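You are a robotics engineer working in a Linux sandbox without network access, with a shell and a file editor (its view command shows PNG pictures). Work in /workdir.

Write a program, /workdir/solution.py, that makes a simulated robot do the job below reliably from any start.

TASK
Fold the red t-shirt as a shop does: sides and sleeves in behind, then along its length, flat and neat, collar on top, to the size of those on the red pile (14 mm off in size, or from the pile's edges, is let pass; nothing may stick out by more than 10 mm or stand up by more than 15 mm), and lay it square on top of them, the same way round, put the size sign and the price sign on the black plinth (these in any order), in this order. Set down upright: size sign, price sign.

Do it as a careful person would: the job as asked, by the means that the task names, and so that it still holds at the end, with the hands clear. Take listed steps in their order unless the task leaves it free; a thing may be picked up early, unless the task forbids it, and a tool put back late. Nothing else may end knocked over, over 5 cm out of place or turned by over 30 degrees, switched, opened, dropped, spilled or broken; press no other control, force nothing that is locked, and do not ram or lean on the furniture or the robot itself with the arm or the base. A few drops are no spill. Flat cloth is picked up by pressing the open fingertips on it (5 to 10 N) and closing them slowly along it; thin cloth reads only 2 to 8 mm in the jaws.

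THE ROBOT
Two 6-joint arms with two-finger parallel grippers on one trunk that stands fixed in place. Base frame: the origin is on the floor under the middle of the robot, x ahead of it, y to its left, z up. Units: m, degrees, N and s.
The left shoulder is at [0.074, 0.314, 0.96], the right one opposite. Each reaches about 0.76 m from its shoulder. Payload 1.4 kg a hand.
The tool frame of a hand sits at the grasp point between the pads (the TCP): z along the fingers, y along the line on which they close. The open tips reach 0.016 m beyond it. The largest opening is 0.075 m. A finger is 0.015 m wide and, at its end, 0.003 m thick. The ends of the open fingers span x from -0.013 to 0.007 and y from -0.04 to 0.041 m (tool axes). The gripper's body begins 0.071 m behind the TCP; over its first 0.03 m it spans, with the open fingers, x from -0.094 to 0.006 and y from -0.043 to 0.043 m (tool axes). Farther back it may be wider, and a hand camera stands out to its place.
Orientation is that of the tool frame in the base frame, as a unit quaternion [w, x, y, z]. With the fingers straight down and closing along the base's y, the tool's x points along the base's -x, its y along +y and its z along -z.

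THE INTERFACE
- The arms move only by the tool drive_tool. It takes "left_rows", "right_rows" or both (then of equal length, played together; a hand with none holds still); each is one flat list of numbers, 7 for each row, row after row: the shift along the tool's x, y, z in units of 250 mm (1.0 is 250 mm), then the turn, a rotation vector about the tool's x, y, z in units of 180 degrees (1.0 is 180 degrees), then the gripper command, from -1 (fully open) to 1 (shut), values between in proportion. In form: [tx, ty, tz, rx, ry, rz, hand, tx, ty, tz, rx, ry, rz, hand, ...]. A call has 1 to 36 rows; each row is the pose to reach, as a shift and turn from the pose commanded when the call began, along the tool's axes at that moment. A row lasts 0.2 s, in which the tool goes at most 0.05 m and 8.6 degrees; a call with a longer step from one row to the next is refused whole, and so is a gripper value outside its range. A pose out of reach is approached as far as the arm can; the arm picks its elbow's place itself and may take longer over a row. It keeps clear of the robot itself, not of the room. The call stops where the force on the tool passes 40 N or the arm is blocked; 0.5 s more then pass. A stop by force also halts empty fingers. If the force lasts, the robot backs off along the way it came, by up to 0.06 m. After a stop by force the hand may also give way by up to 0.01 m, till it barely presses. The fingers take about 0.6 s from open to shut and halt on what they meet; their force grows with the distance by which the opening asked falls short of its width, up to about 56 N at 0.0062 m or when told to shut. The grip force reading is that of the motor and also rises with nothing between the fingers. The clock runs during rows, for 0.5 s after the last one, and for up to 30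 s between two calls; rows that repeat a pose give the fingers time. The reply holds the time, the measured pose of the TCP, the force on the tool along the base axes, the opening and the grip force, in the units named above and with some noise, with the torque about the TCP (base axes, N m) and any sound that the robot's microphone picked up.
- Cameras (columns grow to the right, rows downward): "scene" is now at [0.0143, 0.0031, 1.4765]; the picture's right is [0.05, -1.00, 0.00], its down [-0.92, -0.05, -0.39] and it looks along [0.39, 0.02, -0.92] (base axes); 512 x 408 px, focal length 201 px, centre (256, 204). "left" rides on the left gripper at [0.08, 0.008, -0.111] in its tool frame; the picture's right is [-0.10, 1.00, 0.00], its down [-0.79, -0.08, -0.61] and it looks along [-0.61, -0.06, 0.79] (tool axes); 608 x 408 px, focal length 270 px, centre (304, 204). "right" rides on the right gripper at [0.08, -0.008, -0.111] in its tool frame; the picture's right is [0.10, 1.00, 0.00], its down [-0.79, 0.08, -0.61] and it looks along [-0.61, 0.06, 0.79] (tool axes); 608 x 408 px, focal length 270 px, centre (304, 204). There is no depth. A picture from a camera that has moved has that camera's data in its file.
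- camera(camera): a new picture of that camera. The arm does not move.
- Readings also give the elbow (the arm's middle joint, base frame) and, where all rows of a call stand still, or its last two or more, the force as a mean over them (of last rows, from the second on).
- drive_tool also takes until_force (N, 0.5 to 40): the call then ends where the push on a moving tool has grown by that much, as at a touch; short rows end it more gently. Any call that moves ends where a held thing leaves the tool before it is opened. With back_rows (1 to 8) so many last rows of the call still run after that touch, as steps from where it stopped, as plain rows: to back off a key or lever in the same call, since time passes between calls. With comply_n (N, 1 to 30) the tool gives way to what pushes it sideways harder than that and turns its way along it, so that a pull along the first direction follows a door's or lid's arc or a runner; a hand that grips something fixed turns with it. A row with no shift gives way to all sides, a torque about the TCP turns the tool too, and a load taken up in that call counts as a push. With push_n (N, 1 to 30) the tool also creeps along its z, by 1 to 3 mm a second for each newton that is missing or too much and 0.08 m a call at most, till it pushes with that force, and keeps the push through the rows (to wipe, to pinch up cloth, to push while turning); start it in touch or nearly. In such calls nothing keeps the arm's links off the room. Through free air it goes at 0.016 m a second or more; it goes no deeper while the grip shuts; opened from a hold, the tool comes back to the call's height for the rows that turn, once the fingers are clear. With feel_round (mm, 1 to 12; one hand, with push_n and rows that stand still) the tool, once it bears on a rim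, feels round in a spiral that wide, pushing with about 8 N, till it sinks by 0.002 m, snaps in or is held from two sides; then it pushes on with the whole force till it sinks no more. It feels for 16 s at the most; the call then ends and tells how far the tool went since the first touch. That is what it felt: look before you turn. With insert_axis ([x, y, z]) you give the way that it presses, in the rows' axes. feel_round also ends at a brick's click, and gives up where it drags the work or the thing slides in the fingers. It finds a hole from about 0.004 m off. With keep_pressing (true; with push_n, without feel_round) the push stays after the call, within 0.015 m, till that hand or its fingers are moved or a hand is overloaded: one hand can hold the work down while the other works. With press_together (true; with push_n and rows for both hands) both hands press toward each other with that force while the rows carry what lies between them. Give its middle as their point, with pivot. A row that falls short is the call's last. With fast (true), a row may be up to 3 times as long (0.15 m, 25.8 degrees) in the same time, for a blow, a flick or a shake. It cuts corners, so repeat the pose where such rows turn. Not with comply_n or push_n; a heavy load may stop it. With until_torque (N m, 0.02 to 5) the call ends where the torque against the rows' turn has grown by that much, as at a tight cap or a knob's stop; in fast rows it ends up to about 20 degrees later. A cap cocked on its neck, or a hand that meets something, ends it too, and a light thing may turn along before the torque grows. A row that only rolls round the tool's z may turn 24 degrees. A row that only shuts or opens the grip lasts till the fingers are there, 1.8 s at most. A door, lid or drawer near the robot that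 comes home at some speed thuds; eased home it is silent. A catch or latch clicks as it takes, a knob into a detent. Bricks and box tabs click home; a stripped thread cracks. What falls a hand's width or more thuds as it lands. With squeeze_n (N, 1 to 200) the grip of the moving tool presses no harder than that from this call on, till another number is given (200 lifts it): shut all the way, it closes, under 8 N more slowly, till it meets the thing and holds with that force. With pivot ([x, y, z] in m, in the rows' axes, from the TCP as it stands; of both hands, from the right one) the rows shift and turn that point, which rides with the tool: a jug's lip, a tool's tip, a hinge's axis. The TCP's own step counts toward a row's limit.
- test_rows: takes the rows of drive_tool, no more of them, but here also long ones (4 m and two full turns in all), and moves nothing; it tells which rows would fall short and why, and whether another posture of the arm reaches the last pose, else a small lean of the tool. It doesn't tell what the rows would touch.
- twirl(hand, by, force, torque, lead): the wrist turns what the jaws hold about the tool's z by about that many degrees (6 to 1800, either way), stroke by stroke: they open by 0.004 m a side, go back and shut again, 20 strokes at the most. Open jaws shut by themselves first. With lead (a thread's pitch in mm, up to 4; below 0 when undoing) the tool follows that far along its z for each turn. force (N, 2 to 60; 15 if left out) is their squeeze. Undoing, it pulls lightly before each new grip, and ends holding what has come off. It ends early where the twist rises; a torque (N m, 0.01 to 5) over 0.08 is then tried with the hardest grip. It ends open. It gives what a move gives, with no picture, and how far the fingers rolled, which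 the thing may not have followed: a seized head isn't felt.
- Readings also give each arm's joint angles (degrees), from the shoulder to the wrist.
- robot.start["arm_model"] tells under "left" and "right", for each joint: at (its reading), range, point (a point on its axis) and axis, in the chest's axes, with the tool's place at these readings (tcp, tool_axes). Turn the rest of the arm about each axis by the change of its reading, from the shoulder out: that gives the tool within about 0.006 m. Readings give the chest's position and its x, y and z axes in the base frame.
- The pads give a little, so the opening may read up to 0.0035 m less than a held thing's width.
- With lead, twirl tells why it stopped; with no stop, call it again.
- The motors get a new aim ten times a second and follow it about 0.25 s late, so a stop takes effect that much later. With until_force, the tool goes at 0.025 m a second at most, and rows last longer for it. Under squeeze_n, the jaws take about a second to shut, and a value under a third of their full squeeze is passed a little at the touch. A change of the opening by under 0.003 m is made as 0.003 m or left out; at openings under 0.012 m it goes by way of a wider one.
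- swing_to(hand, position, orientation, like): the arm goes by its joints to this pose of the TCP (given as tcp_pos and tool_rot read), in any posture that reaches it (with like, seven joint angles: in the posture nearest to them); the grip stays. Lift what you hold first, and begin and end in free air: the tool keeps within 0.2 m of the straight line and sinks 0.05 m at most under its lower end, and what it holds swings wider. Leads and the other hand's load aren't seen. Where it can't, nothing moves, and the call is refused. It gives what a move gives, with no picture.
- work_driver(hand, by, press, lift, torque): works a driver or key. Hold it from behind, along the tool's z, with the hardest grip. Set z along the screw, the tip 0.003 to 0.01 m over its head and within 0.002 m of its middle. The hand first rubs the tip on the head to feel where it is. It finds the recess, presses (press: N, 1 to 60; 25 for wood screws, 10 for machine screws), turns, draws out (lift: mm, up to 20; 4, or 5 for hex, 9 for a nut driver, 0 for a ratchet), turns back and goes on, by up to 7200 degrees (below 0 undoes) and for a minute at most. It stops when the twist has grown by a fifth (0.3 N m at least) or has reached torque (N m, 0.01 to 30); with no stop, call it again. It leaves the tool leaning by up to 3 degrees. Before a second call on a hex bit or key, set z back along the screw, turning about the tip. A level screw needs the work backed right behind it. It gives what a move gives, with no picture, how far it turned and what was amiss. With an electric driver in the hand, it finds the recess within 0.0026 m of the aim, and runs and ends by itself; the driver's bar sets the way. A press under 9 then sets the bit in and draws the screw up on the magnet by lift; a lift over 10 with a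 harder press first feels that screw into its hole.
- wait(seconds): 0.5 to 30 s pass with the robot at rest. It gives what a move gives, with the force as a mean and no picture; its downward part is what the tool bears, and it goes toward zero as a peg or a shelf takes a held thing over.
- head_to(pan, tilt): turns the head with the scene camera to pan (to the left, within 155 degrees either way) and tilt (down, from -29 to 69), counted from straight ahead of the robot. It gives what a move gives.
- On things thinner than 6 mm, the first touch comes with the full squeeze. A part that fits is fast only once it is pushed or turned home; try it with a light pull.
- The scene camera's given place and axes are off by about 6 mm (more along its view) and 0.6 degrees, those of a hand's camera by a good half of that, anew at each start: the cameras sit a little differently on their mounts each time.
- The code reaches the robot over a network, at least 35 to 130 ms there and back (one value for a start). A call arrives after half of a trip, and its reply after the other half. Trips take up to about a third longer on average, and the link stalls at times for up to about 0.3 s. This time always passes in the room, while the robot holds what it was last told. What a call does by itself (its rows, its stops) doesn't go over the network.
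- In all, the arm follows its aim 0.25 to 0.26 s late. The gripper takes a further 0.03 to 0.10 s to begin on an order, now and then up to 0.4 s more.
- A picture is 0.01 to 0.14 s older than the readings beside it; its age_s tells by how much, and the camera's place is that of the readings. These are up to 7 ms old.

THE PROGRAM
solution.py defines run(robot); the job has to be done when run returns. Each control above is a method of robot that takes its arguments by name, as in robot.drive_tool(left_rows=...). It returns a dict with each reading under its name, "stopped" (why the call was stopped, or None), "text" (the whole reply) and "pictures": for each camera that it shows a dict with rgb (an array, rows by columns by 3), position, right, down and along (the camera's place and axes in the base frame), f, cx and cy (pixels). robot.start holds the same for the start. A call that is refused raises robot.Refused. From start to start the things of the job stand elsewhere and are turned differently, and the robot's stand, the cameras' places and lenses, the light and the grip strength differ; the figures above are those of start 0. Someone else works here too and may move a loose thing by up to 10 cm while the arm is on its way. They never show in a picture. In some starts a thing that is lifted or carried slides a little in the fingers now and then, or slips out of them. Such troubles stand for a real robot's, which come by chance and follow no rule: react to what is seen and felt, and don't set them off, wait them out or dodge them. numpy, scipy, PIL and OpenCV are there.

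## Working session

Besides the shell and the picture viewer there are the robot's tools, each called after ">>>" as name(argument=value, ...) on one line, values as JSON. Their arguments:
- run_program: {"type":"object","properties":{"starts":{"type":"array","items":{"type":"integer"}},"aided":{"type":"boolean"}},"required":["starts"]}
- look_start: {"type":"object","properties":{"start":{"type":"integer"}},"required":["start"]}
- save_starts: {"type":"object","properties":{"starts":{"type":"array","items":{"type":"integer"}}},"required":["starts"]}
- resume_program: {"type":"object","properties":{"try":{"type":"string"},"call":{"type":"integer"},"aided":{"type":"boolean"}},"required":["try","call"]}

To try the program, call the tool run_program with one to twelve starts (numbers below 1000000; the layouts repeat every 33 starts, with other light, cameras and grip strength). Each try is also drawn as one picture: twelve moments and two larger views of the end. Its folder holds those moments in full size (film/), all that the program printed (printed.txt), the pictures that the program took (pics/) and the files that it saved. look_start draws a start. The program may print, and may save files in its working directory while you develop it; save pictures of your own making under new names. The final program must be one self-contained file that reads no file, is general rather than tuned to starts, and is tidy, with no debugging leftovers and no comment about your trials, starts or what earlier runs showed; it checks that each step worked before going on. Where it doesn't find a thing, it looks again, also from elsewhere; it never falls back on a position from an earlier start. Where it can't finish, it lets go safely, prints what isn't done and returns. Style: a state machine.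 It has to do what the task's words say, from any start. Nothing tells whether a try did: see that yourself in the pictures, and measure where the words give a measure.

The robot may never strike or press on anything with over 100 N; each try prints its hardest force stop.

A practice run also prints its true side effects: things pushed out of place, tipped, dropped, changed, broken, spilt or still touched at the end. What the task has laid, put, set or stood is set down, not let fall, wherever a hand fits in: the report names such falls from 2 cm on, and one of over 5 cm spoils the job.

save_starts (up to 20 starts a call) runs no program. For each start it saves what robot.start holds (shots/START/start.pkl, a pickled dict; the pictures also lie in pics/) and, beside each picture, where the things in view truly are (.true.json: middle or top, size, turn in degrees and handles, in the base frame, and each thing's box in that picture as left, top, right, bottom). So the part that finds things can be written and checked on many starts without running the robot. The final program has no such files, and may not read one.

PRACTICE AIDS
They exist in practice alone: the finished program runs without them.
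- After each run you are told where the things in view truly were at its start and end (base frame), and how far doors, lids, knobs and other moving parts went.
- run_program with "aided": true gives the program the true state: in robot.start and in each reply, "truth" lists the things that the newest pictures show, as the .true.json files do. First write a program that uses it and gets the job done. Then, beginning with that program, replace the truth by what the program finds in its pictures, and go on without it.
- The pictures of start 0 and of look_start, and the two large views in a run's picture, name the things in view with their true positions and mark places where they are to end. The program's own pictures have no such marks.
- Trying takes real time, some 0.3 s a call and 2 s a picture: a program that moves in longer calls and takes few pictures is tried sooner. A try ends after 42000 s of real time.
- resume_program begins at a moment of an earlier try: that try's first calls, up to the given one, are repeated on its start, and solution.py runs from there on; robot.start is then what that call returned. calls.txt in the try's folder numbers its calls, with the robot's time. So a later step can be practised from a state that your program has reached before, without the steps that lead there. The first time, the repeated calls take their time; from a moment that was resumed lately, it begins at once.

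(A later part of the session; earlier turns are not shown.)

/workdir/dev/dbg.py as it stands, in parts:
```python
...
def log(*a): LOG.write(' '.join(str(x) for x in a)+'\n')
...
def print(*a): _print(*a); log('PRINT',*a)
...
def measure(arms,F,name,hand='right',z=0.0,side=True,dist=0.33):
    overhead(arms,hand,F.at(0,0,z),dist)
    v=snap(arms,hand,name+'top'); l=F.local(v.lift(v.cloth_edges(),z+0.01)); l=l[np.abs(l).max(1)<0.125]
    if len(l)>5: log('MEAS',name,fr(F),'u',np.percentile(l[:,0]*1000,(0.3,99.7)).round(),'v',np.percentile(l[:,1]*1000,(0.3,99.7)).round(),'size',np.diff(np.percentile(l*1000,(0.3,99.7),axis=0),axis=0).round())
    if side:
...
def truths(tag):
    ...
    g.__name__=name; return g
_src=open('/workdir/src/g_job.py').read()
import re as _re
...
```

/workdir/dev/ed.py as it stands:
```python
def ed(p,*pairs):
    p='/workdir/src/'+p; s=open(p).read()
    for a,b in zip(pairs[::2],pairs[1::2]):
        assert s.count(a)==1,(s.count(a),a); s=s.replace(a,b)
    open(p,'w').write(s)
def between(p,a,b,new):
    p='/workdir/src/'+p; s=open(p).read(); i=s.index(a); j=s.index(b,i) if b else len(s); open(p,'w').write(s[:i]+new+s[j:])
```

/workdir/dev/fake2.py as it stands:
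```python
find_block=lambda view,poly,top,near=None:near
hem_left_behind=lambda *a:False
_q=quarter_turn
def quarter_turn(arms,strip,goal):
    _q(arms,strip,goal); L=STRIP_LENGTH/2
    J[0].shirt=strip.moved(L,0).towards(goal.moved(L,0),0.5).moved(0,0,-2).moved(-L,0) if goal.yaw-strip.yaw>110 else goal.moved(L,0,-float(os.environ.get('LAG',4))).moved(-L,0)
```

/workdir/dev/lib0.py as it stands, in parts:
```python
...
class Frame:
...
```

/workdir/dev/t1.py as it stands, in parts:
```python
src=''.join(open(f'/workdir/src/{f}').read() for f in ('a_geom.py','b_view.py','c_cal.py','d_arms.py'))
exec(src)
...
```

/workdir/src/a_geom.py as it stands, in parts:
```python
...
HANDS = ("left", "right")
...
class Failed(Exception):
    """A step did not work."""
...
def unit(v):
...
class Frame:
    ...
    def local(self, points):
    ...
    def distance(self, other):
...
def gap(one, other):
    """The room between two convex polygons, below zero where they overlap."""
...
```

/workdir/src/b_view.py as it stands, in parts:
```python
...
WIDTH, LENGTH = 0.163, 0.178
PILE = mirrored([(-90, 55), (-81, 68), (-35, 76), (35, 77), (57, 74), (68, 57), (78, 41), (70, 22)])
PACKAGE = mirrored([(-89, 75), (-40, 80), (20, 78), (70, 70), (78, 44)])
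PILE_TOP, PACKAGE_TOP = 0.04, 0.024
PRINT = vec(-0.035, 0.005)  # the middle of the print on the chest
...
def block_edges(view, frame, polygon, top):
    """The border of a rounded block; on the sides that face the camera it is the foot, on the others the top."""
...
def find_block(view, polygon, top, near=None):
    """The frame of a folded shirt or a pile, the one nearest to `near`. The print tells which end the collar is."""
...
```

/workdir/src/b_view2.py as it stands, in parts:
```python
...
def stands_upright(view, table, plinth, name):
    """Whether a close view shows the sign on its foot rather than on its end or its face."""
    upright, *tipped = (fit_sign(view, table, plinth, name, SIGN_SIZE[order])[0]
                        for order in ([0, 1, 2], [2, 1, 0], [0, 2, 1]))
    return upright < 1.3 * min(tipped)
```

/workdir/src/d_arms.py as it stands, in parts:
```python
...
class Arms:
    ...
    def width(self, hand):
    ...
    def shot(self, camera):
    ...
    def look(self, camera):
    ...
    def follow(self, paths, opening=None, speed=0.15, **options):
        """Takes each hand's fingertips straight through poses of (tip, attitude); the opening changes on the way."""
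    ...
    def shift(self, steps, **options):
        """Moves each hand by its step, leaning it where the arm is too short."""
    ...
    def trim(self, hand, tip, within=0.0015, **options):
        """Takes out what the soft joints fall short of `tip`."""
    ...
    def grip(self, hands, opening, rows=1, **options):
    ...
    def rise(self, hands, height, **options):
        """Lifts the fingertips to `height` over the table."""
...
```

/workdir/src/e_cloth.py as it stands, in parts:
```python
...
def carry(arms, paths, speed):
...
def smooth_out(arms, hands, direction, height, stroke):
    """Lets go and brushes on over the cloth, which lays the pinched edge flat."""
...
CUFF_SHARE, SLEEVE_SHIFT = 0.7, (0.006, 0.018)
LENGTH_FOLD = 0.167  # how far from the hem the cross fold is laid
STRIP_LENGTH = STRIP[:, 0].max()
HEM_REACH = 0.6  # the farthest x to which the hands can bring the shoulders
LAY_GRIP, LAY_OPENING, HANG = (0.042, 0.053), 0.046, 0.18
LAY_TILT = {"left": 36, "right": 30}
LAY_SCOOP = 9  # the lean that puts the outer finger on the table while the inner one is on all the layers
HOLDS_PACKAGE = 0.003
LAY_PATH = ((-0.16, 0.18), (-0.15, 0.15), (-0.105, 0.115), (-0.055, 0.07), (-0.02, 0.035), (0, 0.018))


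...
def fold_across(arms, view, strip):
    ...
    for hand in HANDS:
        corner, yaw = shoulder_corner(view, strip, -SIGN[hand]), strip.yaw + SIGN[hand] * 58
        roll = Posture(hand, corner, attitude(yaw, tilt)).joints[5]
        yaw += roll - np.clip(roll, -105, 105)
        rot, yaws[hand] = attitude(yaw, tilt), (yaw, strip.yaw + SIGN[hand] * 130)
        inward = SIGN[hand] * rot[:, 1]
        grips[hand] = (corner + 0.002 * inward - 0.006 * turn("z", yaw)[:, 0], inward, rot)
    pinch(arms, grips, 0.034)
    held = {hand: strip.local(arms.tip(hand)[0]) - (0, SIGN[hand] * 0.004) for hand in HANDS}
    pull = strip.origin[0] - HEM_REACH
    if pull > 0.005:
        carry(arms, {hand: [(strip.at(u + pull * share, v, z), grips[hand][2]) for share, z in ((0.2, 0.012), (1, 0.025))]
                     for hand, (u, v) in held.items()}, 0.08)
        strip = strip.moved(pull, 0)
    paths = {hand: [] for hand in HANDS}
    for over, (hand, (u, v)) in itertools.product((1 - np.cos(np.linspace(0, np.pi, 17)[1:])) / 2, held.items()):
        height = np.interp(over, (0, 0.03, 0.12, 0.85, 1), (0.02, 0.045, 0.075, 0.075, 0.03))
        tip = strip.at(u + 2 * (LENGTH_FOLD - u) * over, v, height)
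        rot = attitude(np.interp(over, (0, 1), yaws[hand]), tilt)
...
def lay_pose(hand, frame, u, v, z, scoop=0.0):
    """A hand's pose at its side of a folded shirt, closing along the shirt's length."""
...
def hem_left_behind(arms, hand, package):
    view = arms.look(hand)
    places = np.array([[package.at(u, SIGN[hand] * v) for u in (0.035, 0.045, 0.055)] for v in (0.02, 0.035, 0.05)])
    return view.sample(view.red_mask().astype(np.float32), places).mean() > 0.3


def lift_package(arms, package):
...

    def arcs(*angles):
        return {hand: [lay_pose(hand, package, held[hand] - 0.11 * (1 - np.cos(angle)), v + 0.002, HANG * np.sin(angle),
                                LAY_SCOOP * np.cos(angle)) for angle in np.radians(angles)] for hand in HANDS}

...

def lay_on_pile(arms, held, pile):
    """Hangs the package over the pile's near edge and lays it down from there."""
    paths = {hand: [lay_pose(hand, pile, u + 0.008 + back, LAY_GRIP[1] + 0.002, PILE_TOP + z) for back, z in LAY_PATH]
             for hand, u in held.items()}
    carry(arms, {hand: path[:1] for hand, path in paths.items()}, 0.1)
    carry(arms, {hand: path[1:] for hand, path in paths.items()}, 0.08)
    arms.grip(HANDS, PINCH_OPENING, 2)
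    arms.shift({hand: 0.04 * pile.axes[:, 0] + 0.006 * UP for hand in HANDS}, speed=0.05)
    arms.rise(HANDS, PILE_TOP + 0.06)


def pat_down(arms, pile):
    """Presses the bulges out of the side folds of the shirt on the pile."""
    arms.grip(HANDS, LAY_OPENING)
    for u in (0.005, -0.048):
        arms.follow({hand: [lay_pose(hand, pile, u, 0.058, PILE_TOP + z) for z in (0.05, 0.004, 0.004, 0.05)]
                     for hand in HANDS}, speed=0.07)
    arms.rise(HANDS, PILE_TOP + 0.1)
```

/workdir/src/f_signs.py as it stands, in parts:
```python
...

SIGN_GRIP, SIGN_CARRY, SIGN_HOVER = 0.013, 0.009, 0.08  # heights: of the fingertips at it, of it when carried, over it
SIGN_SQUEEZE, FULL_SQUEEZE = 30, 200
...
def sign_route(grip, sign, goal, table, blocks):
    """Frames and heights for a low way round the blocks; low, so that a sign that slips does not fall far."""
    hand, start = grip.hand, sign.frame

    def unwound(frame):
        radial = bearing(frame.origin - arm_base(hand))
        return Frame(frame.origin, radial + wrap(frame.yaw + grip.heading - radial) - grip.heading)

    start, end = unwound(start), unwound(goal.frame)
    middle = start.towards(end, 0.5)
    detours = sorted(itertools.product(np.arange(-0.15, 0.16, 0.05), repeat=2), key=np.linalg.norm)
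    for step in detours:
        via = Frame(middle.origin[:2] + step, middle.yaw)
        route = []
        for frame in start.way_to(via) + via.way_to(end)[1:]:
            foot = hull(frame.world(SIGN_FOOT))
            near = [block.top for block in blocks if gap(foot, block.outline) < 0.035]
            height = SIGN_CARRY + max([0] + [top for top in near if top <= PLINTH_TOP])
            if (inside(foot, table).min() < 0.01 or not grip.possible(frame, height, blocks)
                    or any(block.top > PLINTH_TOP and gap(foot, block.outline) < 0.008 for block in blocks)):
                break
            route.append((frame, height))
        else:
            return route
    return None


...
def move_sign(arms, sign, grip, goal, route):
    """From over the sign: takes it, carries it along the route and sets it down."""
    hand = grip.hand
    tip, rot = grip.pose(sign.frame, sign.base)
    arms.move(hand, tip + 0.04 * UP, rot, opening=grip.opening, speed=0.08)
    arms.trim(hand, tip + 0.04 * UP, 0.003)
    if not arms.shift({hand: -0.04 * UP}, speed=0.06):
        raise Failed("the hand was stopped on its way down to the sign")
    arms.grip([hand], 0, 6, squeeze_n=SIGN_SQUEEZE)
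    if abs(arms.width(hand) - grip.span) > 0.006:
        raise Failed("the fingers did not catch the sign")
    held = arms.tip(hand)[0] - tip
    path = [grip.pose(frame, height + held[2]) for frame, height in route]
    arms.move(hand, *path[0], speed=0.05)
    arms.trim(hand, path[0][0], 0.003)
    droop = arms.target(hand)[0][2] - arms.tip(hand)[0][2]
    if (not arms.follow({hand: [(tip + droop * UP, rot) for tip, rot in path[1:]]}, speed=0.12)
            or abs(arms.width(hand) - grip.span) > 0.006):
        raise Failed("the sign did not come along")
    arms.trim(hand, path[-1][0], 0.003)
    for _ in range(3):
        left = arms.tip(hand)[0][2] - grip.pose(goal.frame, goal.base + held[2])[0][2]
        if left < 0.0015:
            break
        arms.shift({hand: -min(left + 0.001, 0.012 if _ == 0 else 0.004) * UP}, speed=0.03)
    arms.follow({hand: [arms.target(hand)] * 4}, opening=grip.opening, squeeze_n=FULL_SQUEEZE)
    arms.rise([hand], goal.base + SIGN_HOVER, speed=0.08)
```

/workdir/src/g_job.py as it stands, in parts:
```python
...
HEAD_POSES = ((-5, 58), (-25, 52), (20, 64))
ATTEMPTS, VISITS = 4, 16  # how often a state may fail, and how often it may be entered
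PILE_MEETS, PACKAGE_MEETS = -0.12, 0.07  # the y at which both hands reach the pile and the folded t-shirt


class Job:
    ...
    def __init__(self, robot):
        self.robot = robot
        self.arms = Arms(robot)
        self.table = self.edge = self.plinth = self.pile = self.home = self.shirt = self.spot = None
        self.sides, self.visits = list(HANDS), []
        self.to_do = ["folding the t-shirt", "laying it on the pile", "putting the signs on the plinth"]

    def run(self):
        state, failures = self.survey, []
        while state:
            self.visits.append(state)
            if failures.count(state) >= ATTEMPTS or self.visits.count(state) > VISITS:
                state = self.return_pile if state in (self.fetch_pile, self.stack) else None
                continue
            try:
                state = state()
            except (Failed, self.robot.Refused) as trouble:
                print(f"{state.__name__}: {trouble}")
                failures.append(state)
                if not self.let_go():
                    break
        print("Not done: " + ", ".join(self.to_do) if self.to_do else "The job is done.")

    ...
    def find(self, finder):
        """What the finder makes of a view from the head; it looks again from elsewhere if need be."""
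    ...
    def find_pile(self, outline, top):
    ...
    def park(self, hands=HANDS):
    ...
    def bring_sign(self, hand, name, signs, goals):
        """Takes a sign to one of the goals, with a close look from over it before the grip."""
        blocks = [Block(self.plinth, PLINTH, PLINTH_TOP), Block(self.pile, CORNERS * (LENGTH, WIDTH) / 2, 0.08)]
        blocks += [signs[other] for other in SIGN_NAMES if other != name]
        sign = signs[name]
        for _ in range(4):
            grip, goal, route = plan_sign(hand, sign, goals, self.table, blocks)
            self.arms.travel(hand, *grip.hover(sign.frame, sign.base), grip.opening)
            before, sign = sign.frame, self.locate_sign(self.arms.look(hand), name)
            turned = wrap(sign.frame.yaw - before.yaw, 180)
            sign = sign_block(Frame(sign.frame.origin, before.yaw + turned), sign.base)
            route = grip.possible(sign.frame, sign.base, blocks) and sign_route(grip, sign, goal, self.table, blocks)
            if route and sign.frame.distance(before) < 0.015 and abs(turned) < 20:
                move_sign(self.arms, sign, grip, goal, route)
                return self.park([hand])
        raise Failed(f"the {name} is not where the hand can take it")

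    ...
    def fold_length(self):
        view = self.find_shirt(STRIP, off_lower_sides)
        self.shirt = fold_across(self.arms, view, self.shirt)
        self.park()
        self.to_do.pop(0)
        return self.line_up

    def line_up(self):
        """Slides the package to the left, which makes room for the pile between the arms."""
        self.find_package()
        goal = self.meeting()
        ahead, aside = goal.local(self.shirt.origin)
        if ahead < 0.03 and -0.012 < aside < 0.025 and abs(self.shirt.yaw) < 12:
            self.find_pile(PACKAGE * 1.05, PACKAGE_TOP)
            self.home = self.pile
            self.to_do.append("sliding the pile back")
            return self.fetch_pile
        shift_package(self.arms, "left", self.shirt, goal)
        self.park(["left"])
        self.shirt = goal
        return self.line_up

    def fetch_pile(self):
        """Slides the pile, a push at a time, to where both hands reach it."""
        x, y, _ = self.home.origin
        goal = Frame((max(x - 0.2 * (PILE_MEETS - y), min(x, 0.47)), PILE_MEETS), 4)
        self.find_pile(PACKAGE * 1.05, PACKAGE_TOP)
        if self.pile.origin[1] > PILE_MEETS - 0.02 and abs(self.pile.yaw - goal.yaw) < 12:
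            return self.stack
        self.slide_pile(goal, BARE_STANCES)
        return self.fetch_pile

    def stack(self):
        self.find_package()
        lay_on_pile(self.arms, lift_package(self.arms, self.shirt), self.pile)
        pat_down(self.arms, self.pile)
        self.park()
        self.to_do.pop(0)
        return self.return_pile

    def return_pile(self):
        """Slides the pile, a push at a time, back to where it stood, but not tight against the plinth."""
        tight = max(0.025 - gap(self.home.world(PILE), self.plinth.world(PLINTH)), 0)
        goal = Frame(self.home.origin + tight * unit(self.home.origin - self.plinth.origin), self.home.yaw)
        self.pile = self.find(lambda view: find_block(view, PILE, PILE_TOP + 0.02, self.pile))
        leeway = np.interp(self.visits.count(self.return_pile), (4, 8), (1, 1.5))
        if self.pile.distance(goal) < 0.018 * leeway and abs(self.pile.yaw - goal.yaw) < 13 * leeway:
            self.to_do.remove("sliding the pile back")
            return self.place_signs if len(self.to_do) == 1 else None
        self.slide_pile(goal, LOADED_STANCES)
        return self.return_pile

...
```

```bash
cd /workdir; python3 - <<'E'
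exec(open('/workdir/dev/ed.py').read())
ed('b_view2.py','upright < 1.3 * min(tipped)','upright < 2.5 * min(tipped)')
ed('f_signs.py','0.013, 0.009, 0.08','0.013, 0.018, 0.08',
'''    for _ in range(3):
        left = ''','''    for most in (SIGN_CARRY + 0.003, 0.004, 0.004):
        left = ''','0.012 if _ == 0 else 0.004','most',
'gap(foot, block.outline) < 0.035]','gap(foot, block.outline) < 0.045]',
'''    arms.trim(hand, path[-1][0], 0.003)
''','')
ed('e_cloth.py','LENGTH_FOLD = 0.167','LENGTH_FOLD = 0.165',
'LAY_GRIP, LAY_OPENING, HANG = (0.042, 0.053), 0.046, 0.18','LAY_GRIP, LAY_OPENING = (0.029, 0.053), 0.058',
'LAY_SCOOP = 9 ','LAY_SCOOP = 7.5 ','HOLDS_PACKAGE = 0.003','HOLDS_PACKAGE = 0.0025',
'''LAY_PATH = ((-0.16, 0.18), (-0.15, 0.15), (-0.105, 0.115), (-0.055, 0.07), (-0.02, 0.035), (0, 0.018))
''','''
# The ways of the hands, ahead and up, that lift the package till it hangs and that lay it down again.
LIFT_PATH = ((-0.002, 0.02), (-0.007, 0.05), (-0.022, 0.082), (-0.04, 0.12), (-0.07, 0.155), (-0.11, 0.17))
LAY_PATH = ((-0.146, 0.167), (-0.137, 0.137), (-0.096, 0.106), (-0.05, 0.065), (-0.018, 0.034), (0, 0.018))
''')
between('e_cloth.py','    def arcs(*angles):','def lay_on_pile','''    paths = {hand: [lay_pose(hand, package, held[hand] + ahead, v + 0.002, z, LAY_SCOOP * (z < 0.1))
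                    for ahead, z in LIFT_PATH] for hand in HANDS}
    arms.follow({hand: path[:3] for hand, path in paths.items()}, speed=0.1)
    if any(arms.width(hand) < HOLDS_PACKAGE or hem_left_behind(arms, hand, package) for hand in HANDS):
        arms.follow({hand: path[1::-1] for hand, path in paths.items()}, speed=0.1)
        smooth_out(arms, HANDS, package.axes[:, 0], 0.02, 0.04)
        raise Failed("the fingers did not catch all the layers")
    carry(arms, {hand: path[3:] for hand, path in paths.items()}, 0.1)
    return held


''')
ed('e_cloth.py','''for hand in HANDS}

    paths = {hand: [lay_pose(hand, package''','''for hand in HANDS}
    paths = {hand: [lay_pose(hand, package''',
'u + 0.008 + back, LAY_GRIP[1] + 0.002, PILE_TOP + z) for back, z in','u + 0.007 + ahead, LAY_GRIP[1] + 0.002, PILE_TOP + z) for ahead, z in',
'arms.shift({hand: 0.04 * pile.axes[:, 0]','arms.shift({hand: 0.05 * pile.axes[:, 0]',
'for u in (0.035, 0.045, 0.055)]','for u in (0.025, 0.035, 0.045)]')
between('e_cloth.py','def pat_down',None,'''def pat_down(arms, pile, places=((0.047, 0.05), (0.003, 0.058), (-0.048, 0.058))):
    """Presses the bulges out of the collar and the folds of the shirt on the pile."""
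    arms.grip(HANDS, 0.046)
    for u, v in places:
        arms.follow({hand: [lay_pose(hand, pile, u, v, PILE_TOP + z) for z in (0.05, 0.004, 0.004, 0.05)]
                     for hand in HANDS}, speed=0.07)
    arms.rise(HANDS, PILE_TOP + 0.1)

''')
ed('g_job.py','''        goal = Frame((max(x - 0.2 * (PILE_MEETS - y), min(x, 0.47)), PILE_MEETS), 4)
''','''        goal = Frame((np.clip(x - 0.2 * (PILE_MEETS - y), min(x, 0.47), PILE_REACH - 0.035), PILE_MEETS), 4)
''','''        if self.pile.origin[1] > PILE_MEETS - 0.02 and abs(self.pile.yaw - goal.yaw) < 12:
''','''        x, y, _ = self.pile.origin
        if x < PILE_REACH and y > PILE_MEETS - 0.02 and abs(self.pile.yaw - goal.yaw) < 12:
''','''the pile and the folded t-shirt
''','''the pile and the folded t-shirt
PILE_REACH = 0.6  # the largest x at which they reach the pile there
''',
'''        goal = Frame(self.home.origin + tight * unit(self.home.origin - self.plinth.origin), self.home.yaw)
        self.pile = self.find(lambda view: find_block(view, PILE, PILE_TOP + 0.02, self.pile))
        leeway = np.interp(self.visits.count(self.return_pile), (4, 8), (1, 1.5))
        if self.pile.distance(goal) < 0.018 * leeway and abs(self.pile.yaw - goal.yaw) < 13 * leeway:
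            self.to_do.remove("sliding the pile back")
            return self.place_signs if len(self.to_do) == 1 else None
''','''        goal = Frame(self.home.origin + tight * unit(self.home.origin - self.plinth.origin), 0.75 * self.home.yaw)
        if LAYING in self.to_do:
            self.find_pile(PACKAGE * 1.1, PACKAGE_TOP)
        else:
            self.pile = self.find(lambda view: find_block(view, PILE, STACK_TOP, self.pile))
        leeway = np.interp(self.visits.count(self.return_pile), (4, 8), (1, 1.4))
        if self.pile.distance(self.home) < 0.025 * leeway and abs(self.pile.yaw - self.home.yaw) < 16 * leeway:
            self.to_do.remove(RETURNING)
            return None if LAYING in self.to_do else self.place_signs
''',
'''        self.to_do = ["folding the t-shirt", "laying it on the pile", "putting the signs on the plinth"]
''','''        self.to_do = [FOLDING, LAYING, SIGNS]
''',
'''ATTEMPTS, VISITS =''','''FOLDING, LAYING, RETURNING = "folding the t-shirt", "laying it on the pile", "sliding the pile back"
SQUARING, SIGNS = "getting it square with the pile", "standing the signs on the plinth"
ATTEMPTS, VISITS =''',
'self.to_do.append("sliding the pile back")','self.to_do.append(RETURNING)',
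'''        self.to_do.pop(0)
        return self.line_up''','''        self.to_do.remove(FOLDING)
        return self.line_up''',
'''        pat_down(self.arms, self.pile)
        self.park()
        self.to_do.pop(0)
        return self.return_pile
''','''        self.to_do[self.to_do.index(LAYING)] = SQUARING
        return self.flatten

    def flatten(self):
        pat_down(self.arms, self.pile)
        self.park()
        edges = self.find(lambda view: block_edges(view, self.pile, PILE, STACK_TOP))
        self.beyond = np.percentile(np.abs(self.pile.local(edges)), 98, axis=0) - (LENGTH / 2, WIDTH / 2)
        if self.beyond.max() < 0.014:
            self.to_do.remove(SQUARING)
        return self.return_pile
''',
'(self.fetch_pile, self.stack) else','(self.fetch_pile, self.stack, self.flatten) else',
'''            self.to_do.pop(0)
            return None''','''            self.to_do.remove(SIGNS)
            return None''',
'''                return self.park([hand])
''','''                if goal.base and not stands_upright(self.arms.look(hand), self.table, self.plinth, name):
                    self.to_do.append(f"standing the {name} upright")
                return self.park([hand])
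''')
ed('b_view.py','PILE_TOP, PACKAGE_TOP = 0.04, 0.024','PILE_TOP, PACKAGE_TOP, STACK_TOP = 0.04, 0.024, 0.06')
E
cat > dev/e29.py <<'E'
_pd=pat_down
def top(arms,tag):
    arms.shot('scene'); log('TOP',tag,TRUTH.get('red t-shirt',{}).get('top_z'))
def pat_down(arms,pile):
    top(arms,'laid')
    for p in ((0.003, 0.058),(-0.048, 0.058),(0.047, 0.05),(-0.048,0.04),(-0.022,0.05)):
        _pd(arms,pile,[p]); top(arms,str(p))
def setup(job):
    def laid(j):
        if not getattr(j,'judged',0): j.judged=1; log('BEYOND',getattr(j,'beyond',None)); measure(j.arms,j.pile,'laid',z=0.045,side=False); truths('end')
    def fin(j):
        if j.judged==1: j.judged=2; measure(j.arms,j.pile,'final',z=0.045); truths('end')
    BEFORE['return_pile']=laid; BEFORE['place_signs']=fin
    BEFORE['stack']=lambda j: measure(j.arms,j.shirt,'pk',hand='left',side=False)
E
cat >> dev/fake2.py <<'E'

stands_upright=lambda *a:True
E
dev/b.sh; seq 0 32 | LAG=5 xargs -P2 -I{} python3 dev/fake.py {} 1 2>&1 | grep -v "^The job is done" | cut -c1-150 | tr '\n' ';'; dev/b.sh dev/e29.py; python3 -c "print([(2145+k) for k in (1,3,4,6,7,9,16,19,20,23,30,32)])"
```

```text
built
0 END t 460.3;1 END t 485.4;2 END t 437.6;3 END t 426.4;4 END t 429.2;5 END t 457.6;6 END t 481.6;7 END t 508.0;8 END t 555.9;9 END t 464.4;10 END t 451.4;11 END t 407.6;12 END t 436.0;13 END t 549.5;14 END t 517.8;15 END t 469.2;17 END t 472.6;16 END t 560.3;18 END t 511.0;19 END t 560.7;20 END t 536.1;21 END t 497.6;22 END t 501.4;23 END t 498.4;24 END t 491.2;25 END t 473.6;26 END t 506.4;27 END t 436.4;28 END t 516.8;29 END t 454.2;30 END t 521.0;31 END t 455.8;32 END t 400.8;built
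[2146, 2148, 2149, 2151, 2152, 2154, 2161, 2164, 2165, 2168, 2175, 2177]
```

>>> run_program(starts=[2146,2148,2149,2151,2152,2154,2161,2164,2165,2168,2175,2177], aided=true)

```text
start 2146: the program ran to its end; ended at 659 s after 322 calls; force stops 0; side effects: none; picture: runs/055_start2146/film.png
truly, at the start (base frame, m): red t-shirt middle [0.494, -0.059, 0.742], its own corners (two of the hem, then the upper outer ends) [[0.298, -0.172, 0.742], [0.327, 0.095, 0.745], [0.604, 0.14, 0.743], [0.558, -0.276, 0.743]], the middle of its top edge [0.653, -0.076, 0.742], 100% lying open; size sign middle [0.399, 0.316, 0.761], turned -104.0 degrees; black plinth top [0.315, -0.44, 0.755], turned -90.0 degrees; price sign middle [0.472, 0.218, 0.761], turned -118.0 degrees
truly, at the end (base frame, m): red t-shirt middle [0.478, -0.418, 0.791], its own corners (two of the hem, then the upper outer ends) [[0.55, -0.414, 0.791], [0.543, -0.455, 0.791], [0.502, -0.384, 0.793], [0.47, -0.447, 0.785]], the middle of its top edge [0.566, -0.431, 0.787], 28% lying open; size sign middle [0.316, -0.482, 0.776], turned 90.0 degrees; black plinth top [0.315, -0.44, 0.755], turned -90.0 degrees; price sign middle [0.316, -0.395, 0.776], turned 90.0 degrees; folded red t-shirt middle [0.487, -0.421, 0.77], turned -99.0 degrees; folded red t-shirt middle [0.486, -0.429, 0.75], turned -98.0 degrees
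The job is done.

start 2148: the program ran to its end; ended at 632 s after 294 calls; force stops 0; side effects: none; picture: runs/055_start2148/film.png
truly, at the start (base frame, m): red t-shirt middle [0.45, 0.018, 0.742], its own corners (two of the hem, then the upper outer ends) [[0.262, -0.109, 0.742], [0.274, 0.16, 0.745], [0.546, 0.223, 0.743], [0.528, -0.195, 0.743]], the middle of its top edge [0.61, 0.011, 0.742], 100% lying open; size sign middle [0.302, 0.262, 0.761], turned 51.0 degrees; black plinth top [0.315, -0.39, 0.755], turned -90.0 degrees; price sign middle [0.414, 0.347, 0.761], turned 16.0 degrees; folded red t-shirt middle [0.567, -0.352, 0.77], turned -86.0 degrees; folded red t-shirt middle [0.566, -0.347, 0.75], turned -88.0 degrees
truly, at the end (base frame, m): red t-shirt middle [0.573, -0.344, 0.791], its own corners (two of the hem, then the upper outer ends) [[0.643, -0.332, 0.79], [0.64, -0.36, 0.791], [0.594, -0.298, 0.795], [0.573, -0.373, 0.785]], the middle of its top edge [0.658, -0.343, 0.782], 28% lying open; size sign middle [0.314, -0.35, 0.776], turned -89.0 degrees; black plinth top [0.315, -0.39, 0.755], turned -90.0 degrees; price sign middle [0.318, -0.435, 0.776], turned -93.0 degrees
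The job is done.

start 2149: the program ran to its end; ended at 564 s after 274 calls; force stops 0; side effects: none; picture: runs/055_start2149/film.png
truly, at the start (base frame, m): red t-shirt middle [0.548, 0.011, 0.742], its own corners (two of the hem, then the upper outer ends) [[0.374, -0.135, 0.742], [0.358, 0.134, 0.745], [0.622, 0.225, 0.743], [0.649, -0.191, 0.743]], the middle of its top edge [0.708, 0.021, 0.742], 100% lying open; size sign middle [0.422, 0.242, 0.761], turned 159.0 degrees; black plinth top [0.365, -0.34, 0.755], turned -90.0 degrees; price sign middle [0.643, 0.322, 0.761], turned -140.0 degrees; folded red t-shirt middle [0.58, -0.283, 0.77], turned -81.0 degrees; folded red t-shirt middle [0.577, -0.275, 0.75], turned -83.0 degrees
truly, at the end (base frame, m): red t-shirt middle [0.597, -0.282, 0.791], its own corners (two of the hem, then the upper outer ends) [[0.659, -0.258, 0.791], [0.672, -0.288, 0.789], [0.599, -0.227, 0.795], [0.595, -0.295, 0.785]], the middle of its top edge [0.688, -0.265, 0.775], 28% lying open; size sign middle [0.434, 0.376, 0.761], turned 179.0 degrees; black plinth top [0.365, -0.34, 0.755], turned -90.0 degrees; price sign middle [0.643, 0.322, 0.761], turned -140.0 degrees
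place_signs: the price sign is not in view, or not upright
place_signs: the price sign is not in view, or not upright
place_signs: the price sign is not in view, or not upright
place_signs: the price sign is not in view, or not upright
Not done: standing the signs on the plinth

start 2151: the program ran to its end; ended at 695 s after 324 calls; force stops 0; side effects: none; picture: runs/055_start2151/film.png
truly, at the start (base frame, m): red t-shirt middle [0.447, -0.099, 0.742], its own corners (two of the hem, then the upper outer ends) [[0.254, -0.215, 0.742], [0.279, 0.053, 0.745], [0.555, 0.101, 0.743], [0.515, -0.315, 0.743]], the middle of its top edge [0.608, -0.114, 0.742], 100% lying open; size sign middle [0.339, 0.141, 0.761], turned 160.0 degrees; black plinth top [0.315, -0.44, 0.755], turned -90.0 degrees; price sign middle [0.385, 0.23, 0.761], turned 163.0 degrees
truly, at the end (base frame, m): red t-shirt middle [0.585, -0.397, 0.791], its own corners (two of the hem, then the upper outer ends) [[0.656, -0.377, 0.791], [0.655, -0.417, 0.791], [0.597, -0.355, 0.794], [0.586, -0.417, 0.787]], the middle of its top edge [0.672, -0.388, 0.788], 28% lying open; size sign middle [0.314, -0.398, 0.776], turned 90.0 degrees; black plinth top [0.315, -0.44, 0.755], turned -90.0 degrees; price sign middle [0.315, -0.483, 0.776], turned 90.0 degrees
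The job is done.

start 2152: the program ran to its end; ended at 711 s after 336 calls; force stops 0; side effects: none; picture: runs/055_start2152/film.png
truly, at the start (base frame, m): red t-shirt middle [0.538, -0.023, 0.742], its own corners (two of the hem, then the upper outer ends) [[0.35, -0.15, 0.742], [0.364, 0.119, 0.744], [0.635, 0.181, 0.743], [0.616, -0.236, 0.743]], the middle of its top edge [0.698, -0.031, 0.742], 100% lying open; size sign middle [0.366, 0.262, 0.761], turned 30.0 degrees; black plinth top [0.365, -0.44, 0.755], turned -90.0 degrees; price sign middle [0.405, 0.138, 0.761], turned 33.0 degrees; folded red t-shirt middle [0.583, -0.371, 0.77], turned -101.0 degrees; folded red t-shirt middle [0.58, -0.375, 0.75], turned -103.0 degrees
truly, at the end (base frame, m): red t-shirt middle [0.572, -0.366, 0.792], its own corners (two of the hem, then the upper outer ends) [[0.637, -0.38, 0.79], [0.644, -0.399, 0.791], [0.59, -0.318, 0.795], [0.557, -0.367, 0.785]], the middle of its top edge [0.654, -0.38, 0.784], 27% lying open; size sign middle [0.354, -0.481, 0.776], turned -91.0 degrees; black plinth top [0.365, -0.44, 0.755], turned -90.0 degrees; price sign middle [0.355, -0.393, 0.776], turned -91.0 degrees
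place_signs: the fingers did not catch the sign
The job is done.

start 2154: the program ran to its end; ended at 662 s after 309 calls; force stops 0; side effects: none; picture: runs/055_start2154/film.png
truly, at the start (base frame, m): red t-shirt middle [0.483, -0.062, 0.742], its own corners (two of the hem, then the upper outer ends) [[0.304, -0.202, 0.742], [0.297, 0.067, 0.745], [0.564, 0.149, 0.743], [0.576, -0.269, 0.743]], the middle of its top edge [0.643, -0.057, 0.742], 100% lying open; size sign middle [0.389, 0.121, 0.761], turned -124.0 degrees; black plinth top [0.365, -0.44, 0.755], turned -90.0 degrees; price sign middle [0.585, 0.33, 0.761], turned -101.0 degrees
truly, at the end (base frame, m): red t-shirt middle [0.56, -0.384, 0.791], its own corners (two of the hem, then the upper outer ends) [[0.624, -0.358, 0.79], [0.631, -0.391, 0.79], [0.568, -0.338, 0.793], [0.592, -0.422, 0.79]], the middle of its top edge [0.649, -0.388, 0.782], 29% lying open; size sign middle [0.359, -0.394, 0.776], turned 89.0 degrees; black plinth top [0.365, -0.44, 0.755], turned -90.0 degrees; price sign middle [0.358, -0.479, 0.776], turned -91.0 degrees
The job is done.

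start 2161: the program ran to its end; ended at 693 s after 331 calls; force stops 0; side effects: none; picture: runs/055_start2161/film.png
truly, at the start (base frame, m): red t-shirt middle [0.521, 0.005, 0.742], its own corners (two of the hem, then the upper outer ends) [[0.341, -0.134, 0.742], [0.336, 0.136, 0.745], [0.604, 0.216, 0.743], [0.613, -0.202, 0.743]], the middle of its top edge [0.681, 0.008, 0.742], 100% lying open; size sign middle [0.439, 0.212, 0.761], turned 163.0 degrees; black plinth top [0.415, -0.34, 0.755], turned -90.0 degrees; price sign middle [0.411, 0.391, 0.761], turned -156.0 degrees
truly, at the end (base frame, m): red t-shirt middle [0.589, -0.389, 0.791], its own corners (two of the hem, then the upper outer ends) [[0.657, -0.421, 0.79], [0.637, -0.435, 0.79], [0.619, -0.369, 0.795], [0.58, -0.412, 0.788]], the middle of its top edge [0.669, -0.43, 0.789], 29% lying open; size sign middle [0.418, -0.301, 0.776], turned 89.0 degrees; black plinth top [0.415, -0.34, 0.755], turned -90.0 degrees; price sign middle [0.42, -0.387, 0.776], turned 92.0 degrees
The job is done.

start 2164: the program ran to its end; ended at 791 s after 357 calls; force stops 0; side effects: none; picture: runs/055_start2164/film.png
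truly, at the start (base frame, m): red t-shirt middle [0.588, -0.093, 0.742], its own corners (two of the hem, then the upper outer ends) [[0.416, -0.241, 0.742], [0.396, 0.028, 0.745], [0.659, 0.122, 0.743], [0.691, -0.295, 0.743]], the middle of its top edge [0.748, -0.081, 0.742], 100% lying open; size sign middle [0.396, 0.2, 0.761], turned -114.0 degrees; black plinth top [0.415, -0.44, 0.755], turned -90.0 degrees; price sign middle [0.482, 0.339, 0.761], turned 150.0 degrees; folded red t-shirt middle [0.568, -0.46, 0.77], turned -56.0 degrees; folded red t-shirt middle [0.561, -0.46, 0.75], turned -59.0 degrees
truly, at the end (base frame, m): red t-shirt middle [0.579, -0.469, 0.791], its own corners (two of the hem, then the upper outer ends) [[0.649, -0.439, 0.792], [0.654, -0.48, 0.789], [0.593, -0.43, 0.794], [0.592, -0.494, 0.785]], the middle of its top edge [0.663, -0.45, 0.789], 29% lying open; size sign middle [0.417, -0.401, 0.776], turned 88.0 degrees; black plinth top [0.415, -0.44, 0.755], turned -90.0 degrees; price sign middle [0.416, -0.487, 0.776], turned 90.0 degrees
The job is done.

start 2165: the program ran to its end; ended at 91 s after 76 calls; force stops 0; side effects: none; picture: runs/055_start2165/film.png
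truly, at the start (base frame, m): red t-shirt middle [0.543, -0.04, 0.742], its own corners (two of the hem, then the upper outer ends) [[0.353, -0.165, 0.742], [0.368, 0.104, 0.745], [0.642, 0.164, 0.743], [0.619, -0.254, 0.743]], the middle of its top edge [0.703, -0.049, 0.742], 100% lying open; size sign middle [0.423, 0.208, 0.761], turned -69.0 degrees; black plinth top [0.415, -0.49, 0.755], turned -90.0 degrees; price sign middle [0.506, 0.129, 0.761], turned -42.0 degrees; folded red t-shirt middle [0.676, -0.454, 0.77], turned -91.0 degrees; folded red t-shirt middle [0.673, -0.453, 0.75], turned -94.0 degrees
truly, at the end (base frame, m): red t-shirt middle [0.543, -0.04, 0.742], its own corners (two of the hem, then the upper outer ends) [[0.353, -0.165, 0.742], [0.368, 0.104, 0.745], [0.642, 0.164, 0.743], [0.619, -0.254, 0.743]], the middle of its top edge [0.703, -0.049, 0.742], 100% lying open; size sign middle [0.423, 0.208, 0.761], turned -69.0 degrees; black plinth top [0.415, -0.49, 0.755], turned -90.0 degrees; price sign middle [0.506, 0.129, 0.761], turned -42.0 degrees
clear_room: the left hand has no way to move the sign
clear_room: the left hand has no way to move the sign
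clear_room: the left hand has no way to move the sign
clear_room: the left hand has no way to move the sign
Not done: folding the t-shirt, laying it on the pile, standing the signs on the plinth

start 2168: the program ran to its end; ended at 554 s after 271 calls; force stops 0; side effects: tee pile was pushed out of place; picture: runs/055_start2168/film.png
truly, at the start (base frame, m): red t-shirt middle [0.458, -0.104, 0.742], its own corners (two of the hem, then the upper outer ends) [[0.282, -0.247, 0.742], [0.269, 0.022, 0.745], [0.535, 0.109, 0.743], [0.555, -0.309, 0.743]], the middle of its top edge [0.618, -0.096, 0.742], 100% lying open; size sign middle [0.339, 0.4, 0.761], turned -74.0 degrees; black plinth top [0.265, -0.44, 0.755], turned -90.0 degrees; price sign middle [0.273, 0.266, 0.761], turned -132.0 degrees; folded red t-shirt middle [0.433, -0.483, 0.77], turned -118.0 degrees; folded red t-shirt middle [0.431, -0.48, 0.75], turned -121.0 degrees
truly, at the end (base frame, m): red t-shirt middle [0.451, -0.241, 0.791], its own corners (two of the hem, then the upper outer ends) [[0.516, -0.229, 0.79], [0.52, -0.284, 0.791], [0.462, -0.193, 0.793], [0.477, -0.275, 0.785]], the middle of its top edge [0.537, -0.259, 0.782], 29% lying open; size sign middle [0.339, 0.4, 0.761], turned -74.0 degrees; black plinth top [0.265, -0.44, 0.755], turned -90.0 degrees; price sign middle [0.475, 0.383, 0.761], turned -178.0 degrees
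return_pile: the right hand can't reach [ 0.47 -0.14  0.8 ]
return_pile: the right hand can't reach [ 0.47 -0.14  0.8 ]
return_pile: the right hand can't reach [ 0.47 -0.14  0.8 ]
return_pile: the right hand can't reach [ 0.47 -0.14  0.8 ]
Not done: standing the signs on the plinth, sliding the pile back

start 2175: the program ran to its end; ended at 728 s after 335 calls; force stops 0; side effects: none; picture: runs/055_start2175/film.png
truly, at the start (base frame, m): red t-shirt middle [0.474, 0.036, 0.742], its own corners (two of the hem, then the upper outer ends) [[0.286, -0.092, 0.742], [0.297, 0.177, 0.745], [0.569, 0.241, 0.743], [0.553, -0.177, 0.743]], the middle of its top edge [0.634, 0.029, 0.742], 100% lying open; size sign middle [0.47, 0.286, 0.761], turned -9.0 degrees; black plinth top [0.365, -0.34, 0.755], turned -90.0 degrees; price sign middle [0.569, 0.391, 0.761], turned 51.0 degrees
truly, at the end (base frame, m): red t-shirt middle [0.5, -0.435, 0.79], its own corners (two of the hem, then the upper outer ends) [[0.578, -0.426, 0.792], [0.576, -0.479, 0.791], [0.515, -0.409, 0.793], [0.503, -0.469, 0.787]], the middle of its top edge [0.586, -0.451, 0.791], 29% lying open; size sign middle [0.362, -0.383, 0.776], turned 92.0 degrees; black plinth top [0.365, -0.34, 0.755], turned -90.0 degrees; price sign middle [0.36, -0.295, 0.776], turned -88.0 degrees; folded red t-shirt middle [0.508, -0.441, 0.77], turned -98.0 degrees; folded red t-shirt middle [0.507, -0.447, 0.75], turned -97.0 degrees
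The job is done.

start 2177: the program ran to its end; ended at 585 s after 291 calls; force stops 0; side effects: none; picture: runs/055_start2177/film.png
truly, at the start (base frame, m): red t-shirt middle [0.52, 0.085, 0.742], its own corners (two of the hem, then the upper outer ends) [[0.317, -0.017, 0.742], [0.363, 0.248, 0.745], [0.641, 0.276, 0.743], [0.571, -0.136, 0.743]], the middle of its top edge [0.678, 0.058, 0.742], 100% lying open; size sign middle [0.317, 0.37, 0.761], turned 116.0 degrees; black plinth top [0.315, -0.29, 0.755], turned -90.0 degrees; price sign middle [0.5, 0.466, 0.761], turned -26.0 degrees; folded red t-shirt middle [0.501, -0.23, 0.77], turned -77.0 degrees; folded red t-shirt middle [0.498, -0.222, 0.75], turned -80.0 degrees
truly, at the end (base frame, m): red t-shirt middle [0.505, -0.222, 0.79], its own corners (two of the hem, then the upper outer ends) [[0.588, -0.206, 0.79], [0.581, -0.236, 0.789], [0.516, -0.179, 0.795], [0.525, -0.257, 0.79]], the middle of its top edge [0.587, -0.194, 0.794], 28% lying open; size sign middle [0.322, -0.338, 0.776], turned 93.0 degrees; black plinth top [0.315, -0.29, 0.755], turned -90.0 degrees; price sign middle [0.319, -0.254, 0.776], turned -88.0 degrees
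fold_hem_corner: the fingers did not catch the cloth
The job is done.
```

```bash
cd /workdir; cp -r src old/src055; python3 dev/h34.py 055 pk,laid,final 6 0.9; for d in runs/055_start*; do echo -n "${d: -4} "; grep -E "^TOP" $d/log.txt | awk '{printf "%d ", ($NF-0.78)*1000+0.5}'; grep -E "BEYOND" $d/log.txt | tr '\n' ' '; grep "MEAS laid" $d/log.txt | cut -c10- | tr '\n' ' '; echo; done
```

```text
2146 31 30 29 27 28 26 BEYOND [0.0048 0.0002]  (0.4621 -0.1217 8.6) u [-100.   78.] v [-82.  78.] size [[177. 160.]] 
2148 36 36 32 32 33 31 BEYOND [ 0.0029 -0.0045]  (0.5316 -0.1208 9.0) u [-107.   79.] v [-77.  81.] size [[186. 158.]] 
2149 36 32 29 29 28 26 BEYOND [0.003  0.0003]  (0.5671 -0.1255 7.6) u [-107.   96.] v [-83.  75.] size [[204. 158.]] 
2151 37 35 35 32 32 32 BEYOND [ 0.0046 -0.0009]  (0.5372 -0.1210 7.7) u [-105.   81.] v [-82.  78.] size [[186. 160.]] 
2152 33 32 30 30 31 31 BEYOND [ 0.0046 -0.0041]  (0.5432 -0.1217 8.7) u [-106.   81.] v [-77.  80.] size [[186. 156.]] 
2154 32 30 27 27 27 27 BEYOND [ 0.0059 -0.0023]  (0.5178 -0.1230 6.4) u [-105.   83.] v [-77.  82.] size [[188. 159.]] 
2161 43 40 37 38 35 30 BEYOND [ 0.0028 -0.0008]  (0.5610 -0.1186 7.4) u [-110.   79.] v [-83.  82.] size [[189. 164.]] 
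2164 35 34 30 29 30 29 BEYOND [ 0.0075 -0.0019]  (0.4879 -0.1197 6.7) u [-106.   81.] v [-80.  86.] size [[187. 166.]] 
2165 
2168 32 30 28 28 27 26 BEYOND [ 0.0068 -0.0029]  (0.4534 -0.1236 8.3) u [-98.  79.] v [-73.  86.] size [[177. 159.]] 
2175 32 30 28 28 27 26 BEYOND [0.0057 0.0025]  (0.4709 -0.1129 4.6) u [-104.   80.] v [-79.  82.] size [[184. 161.]] 
2177 34 31 27 27 27 26 BEYOND [0.0055 0.0015]  (0.4901 -0.1188 8.3) u [-109.   77.] v [-77.  79.] size [[186. 157.]] 
```

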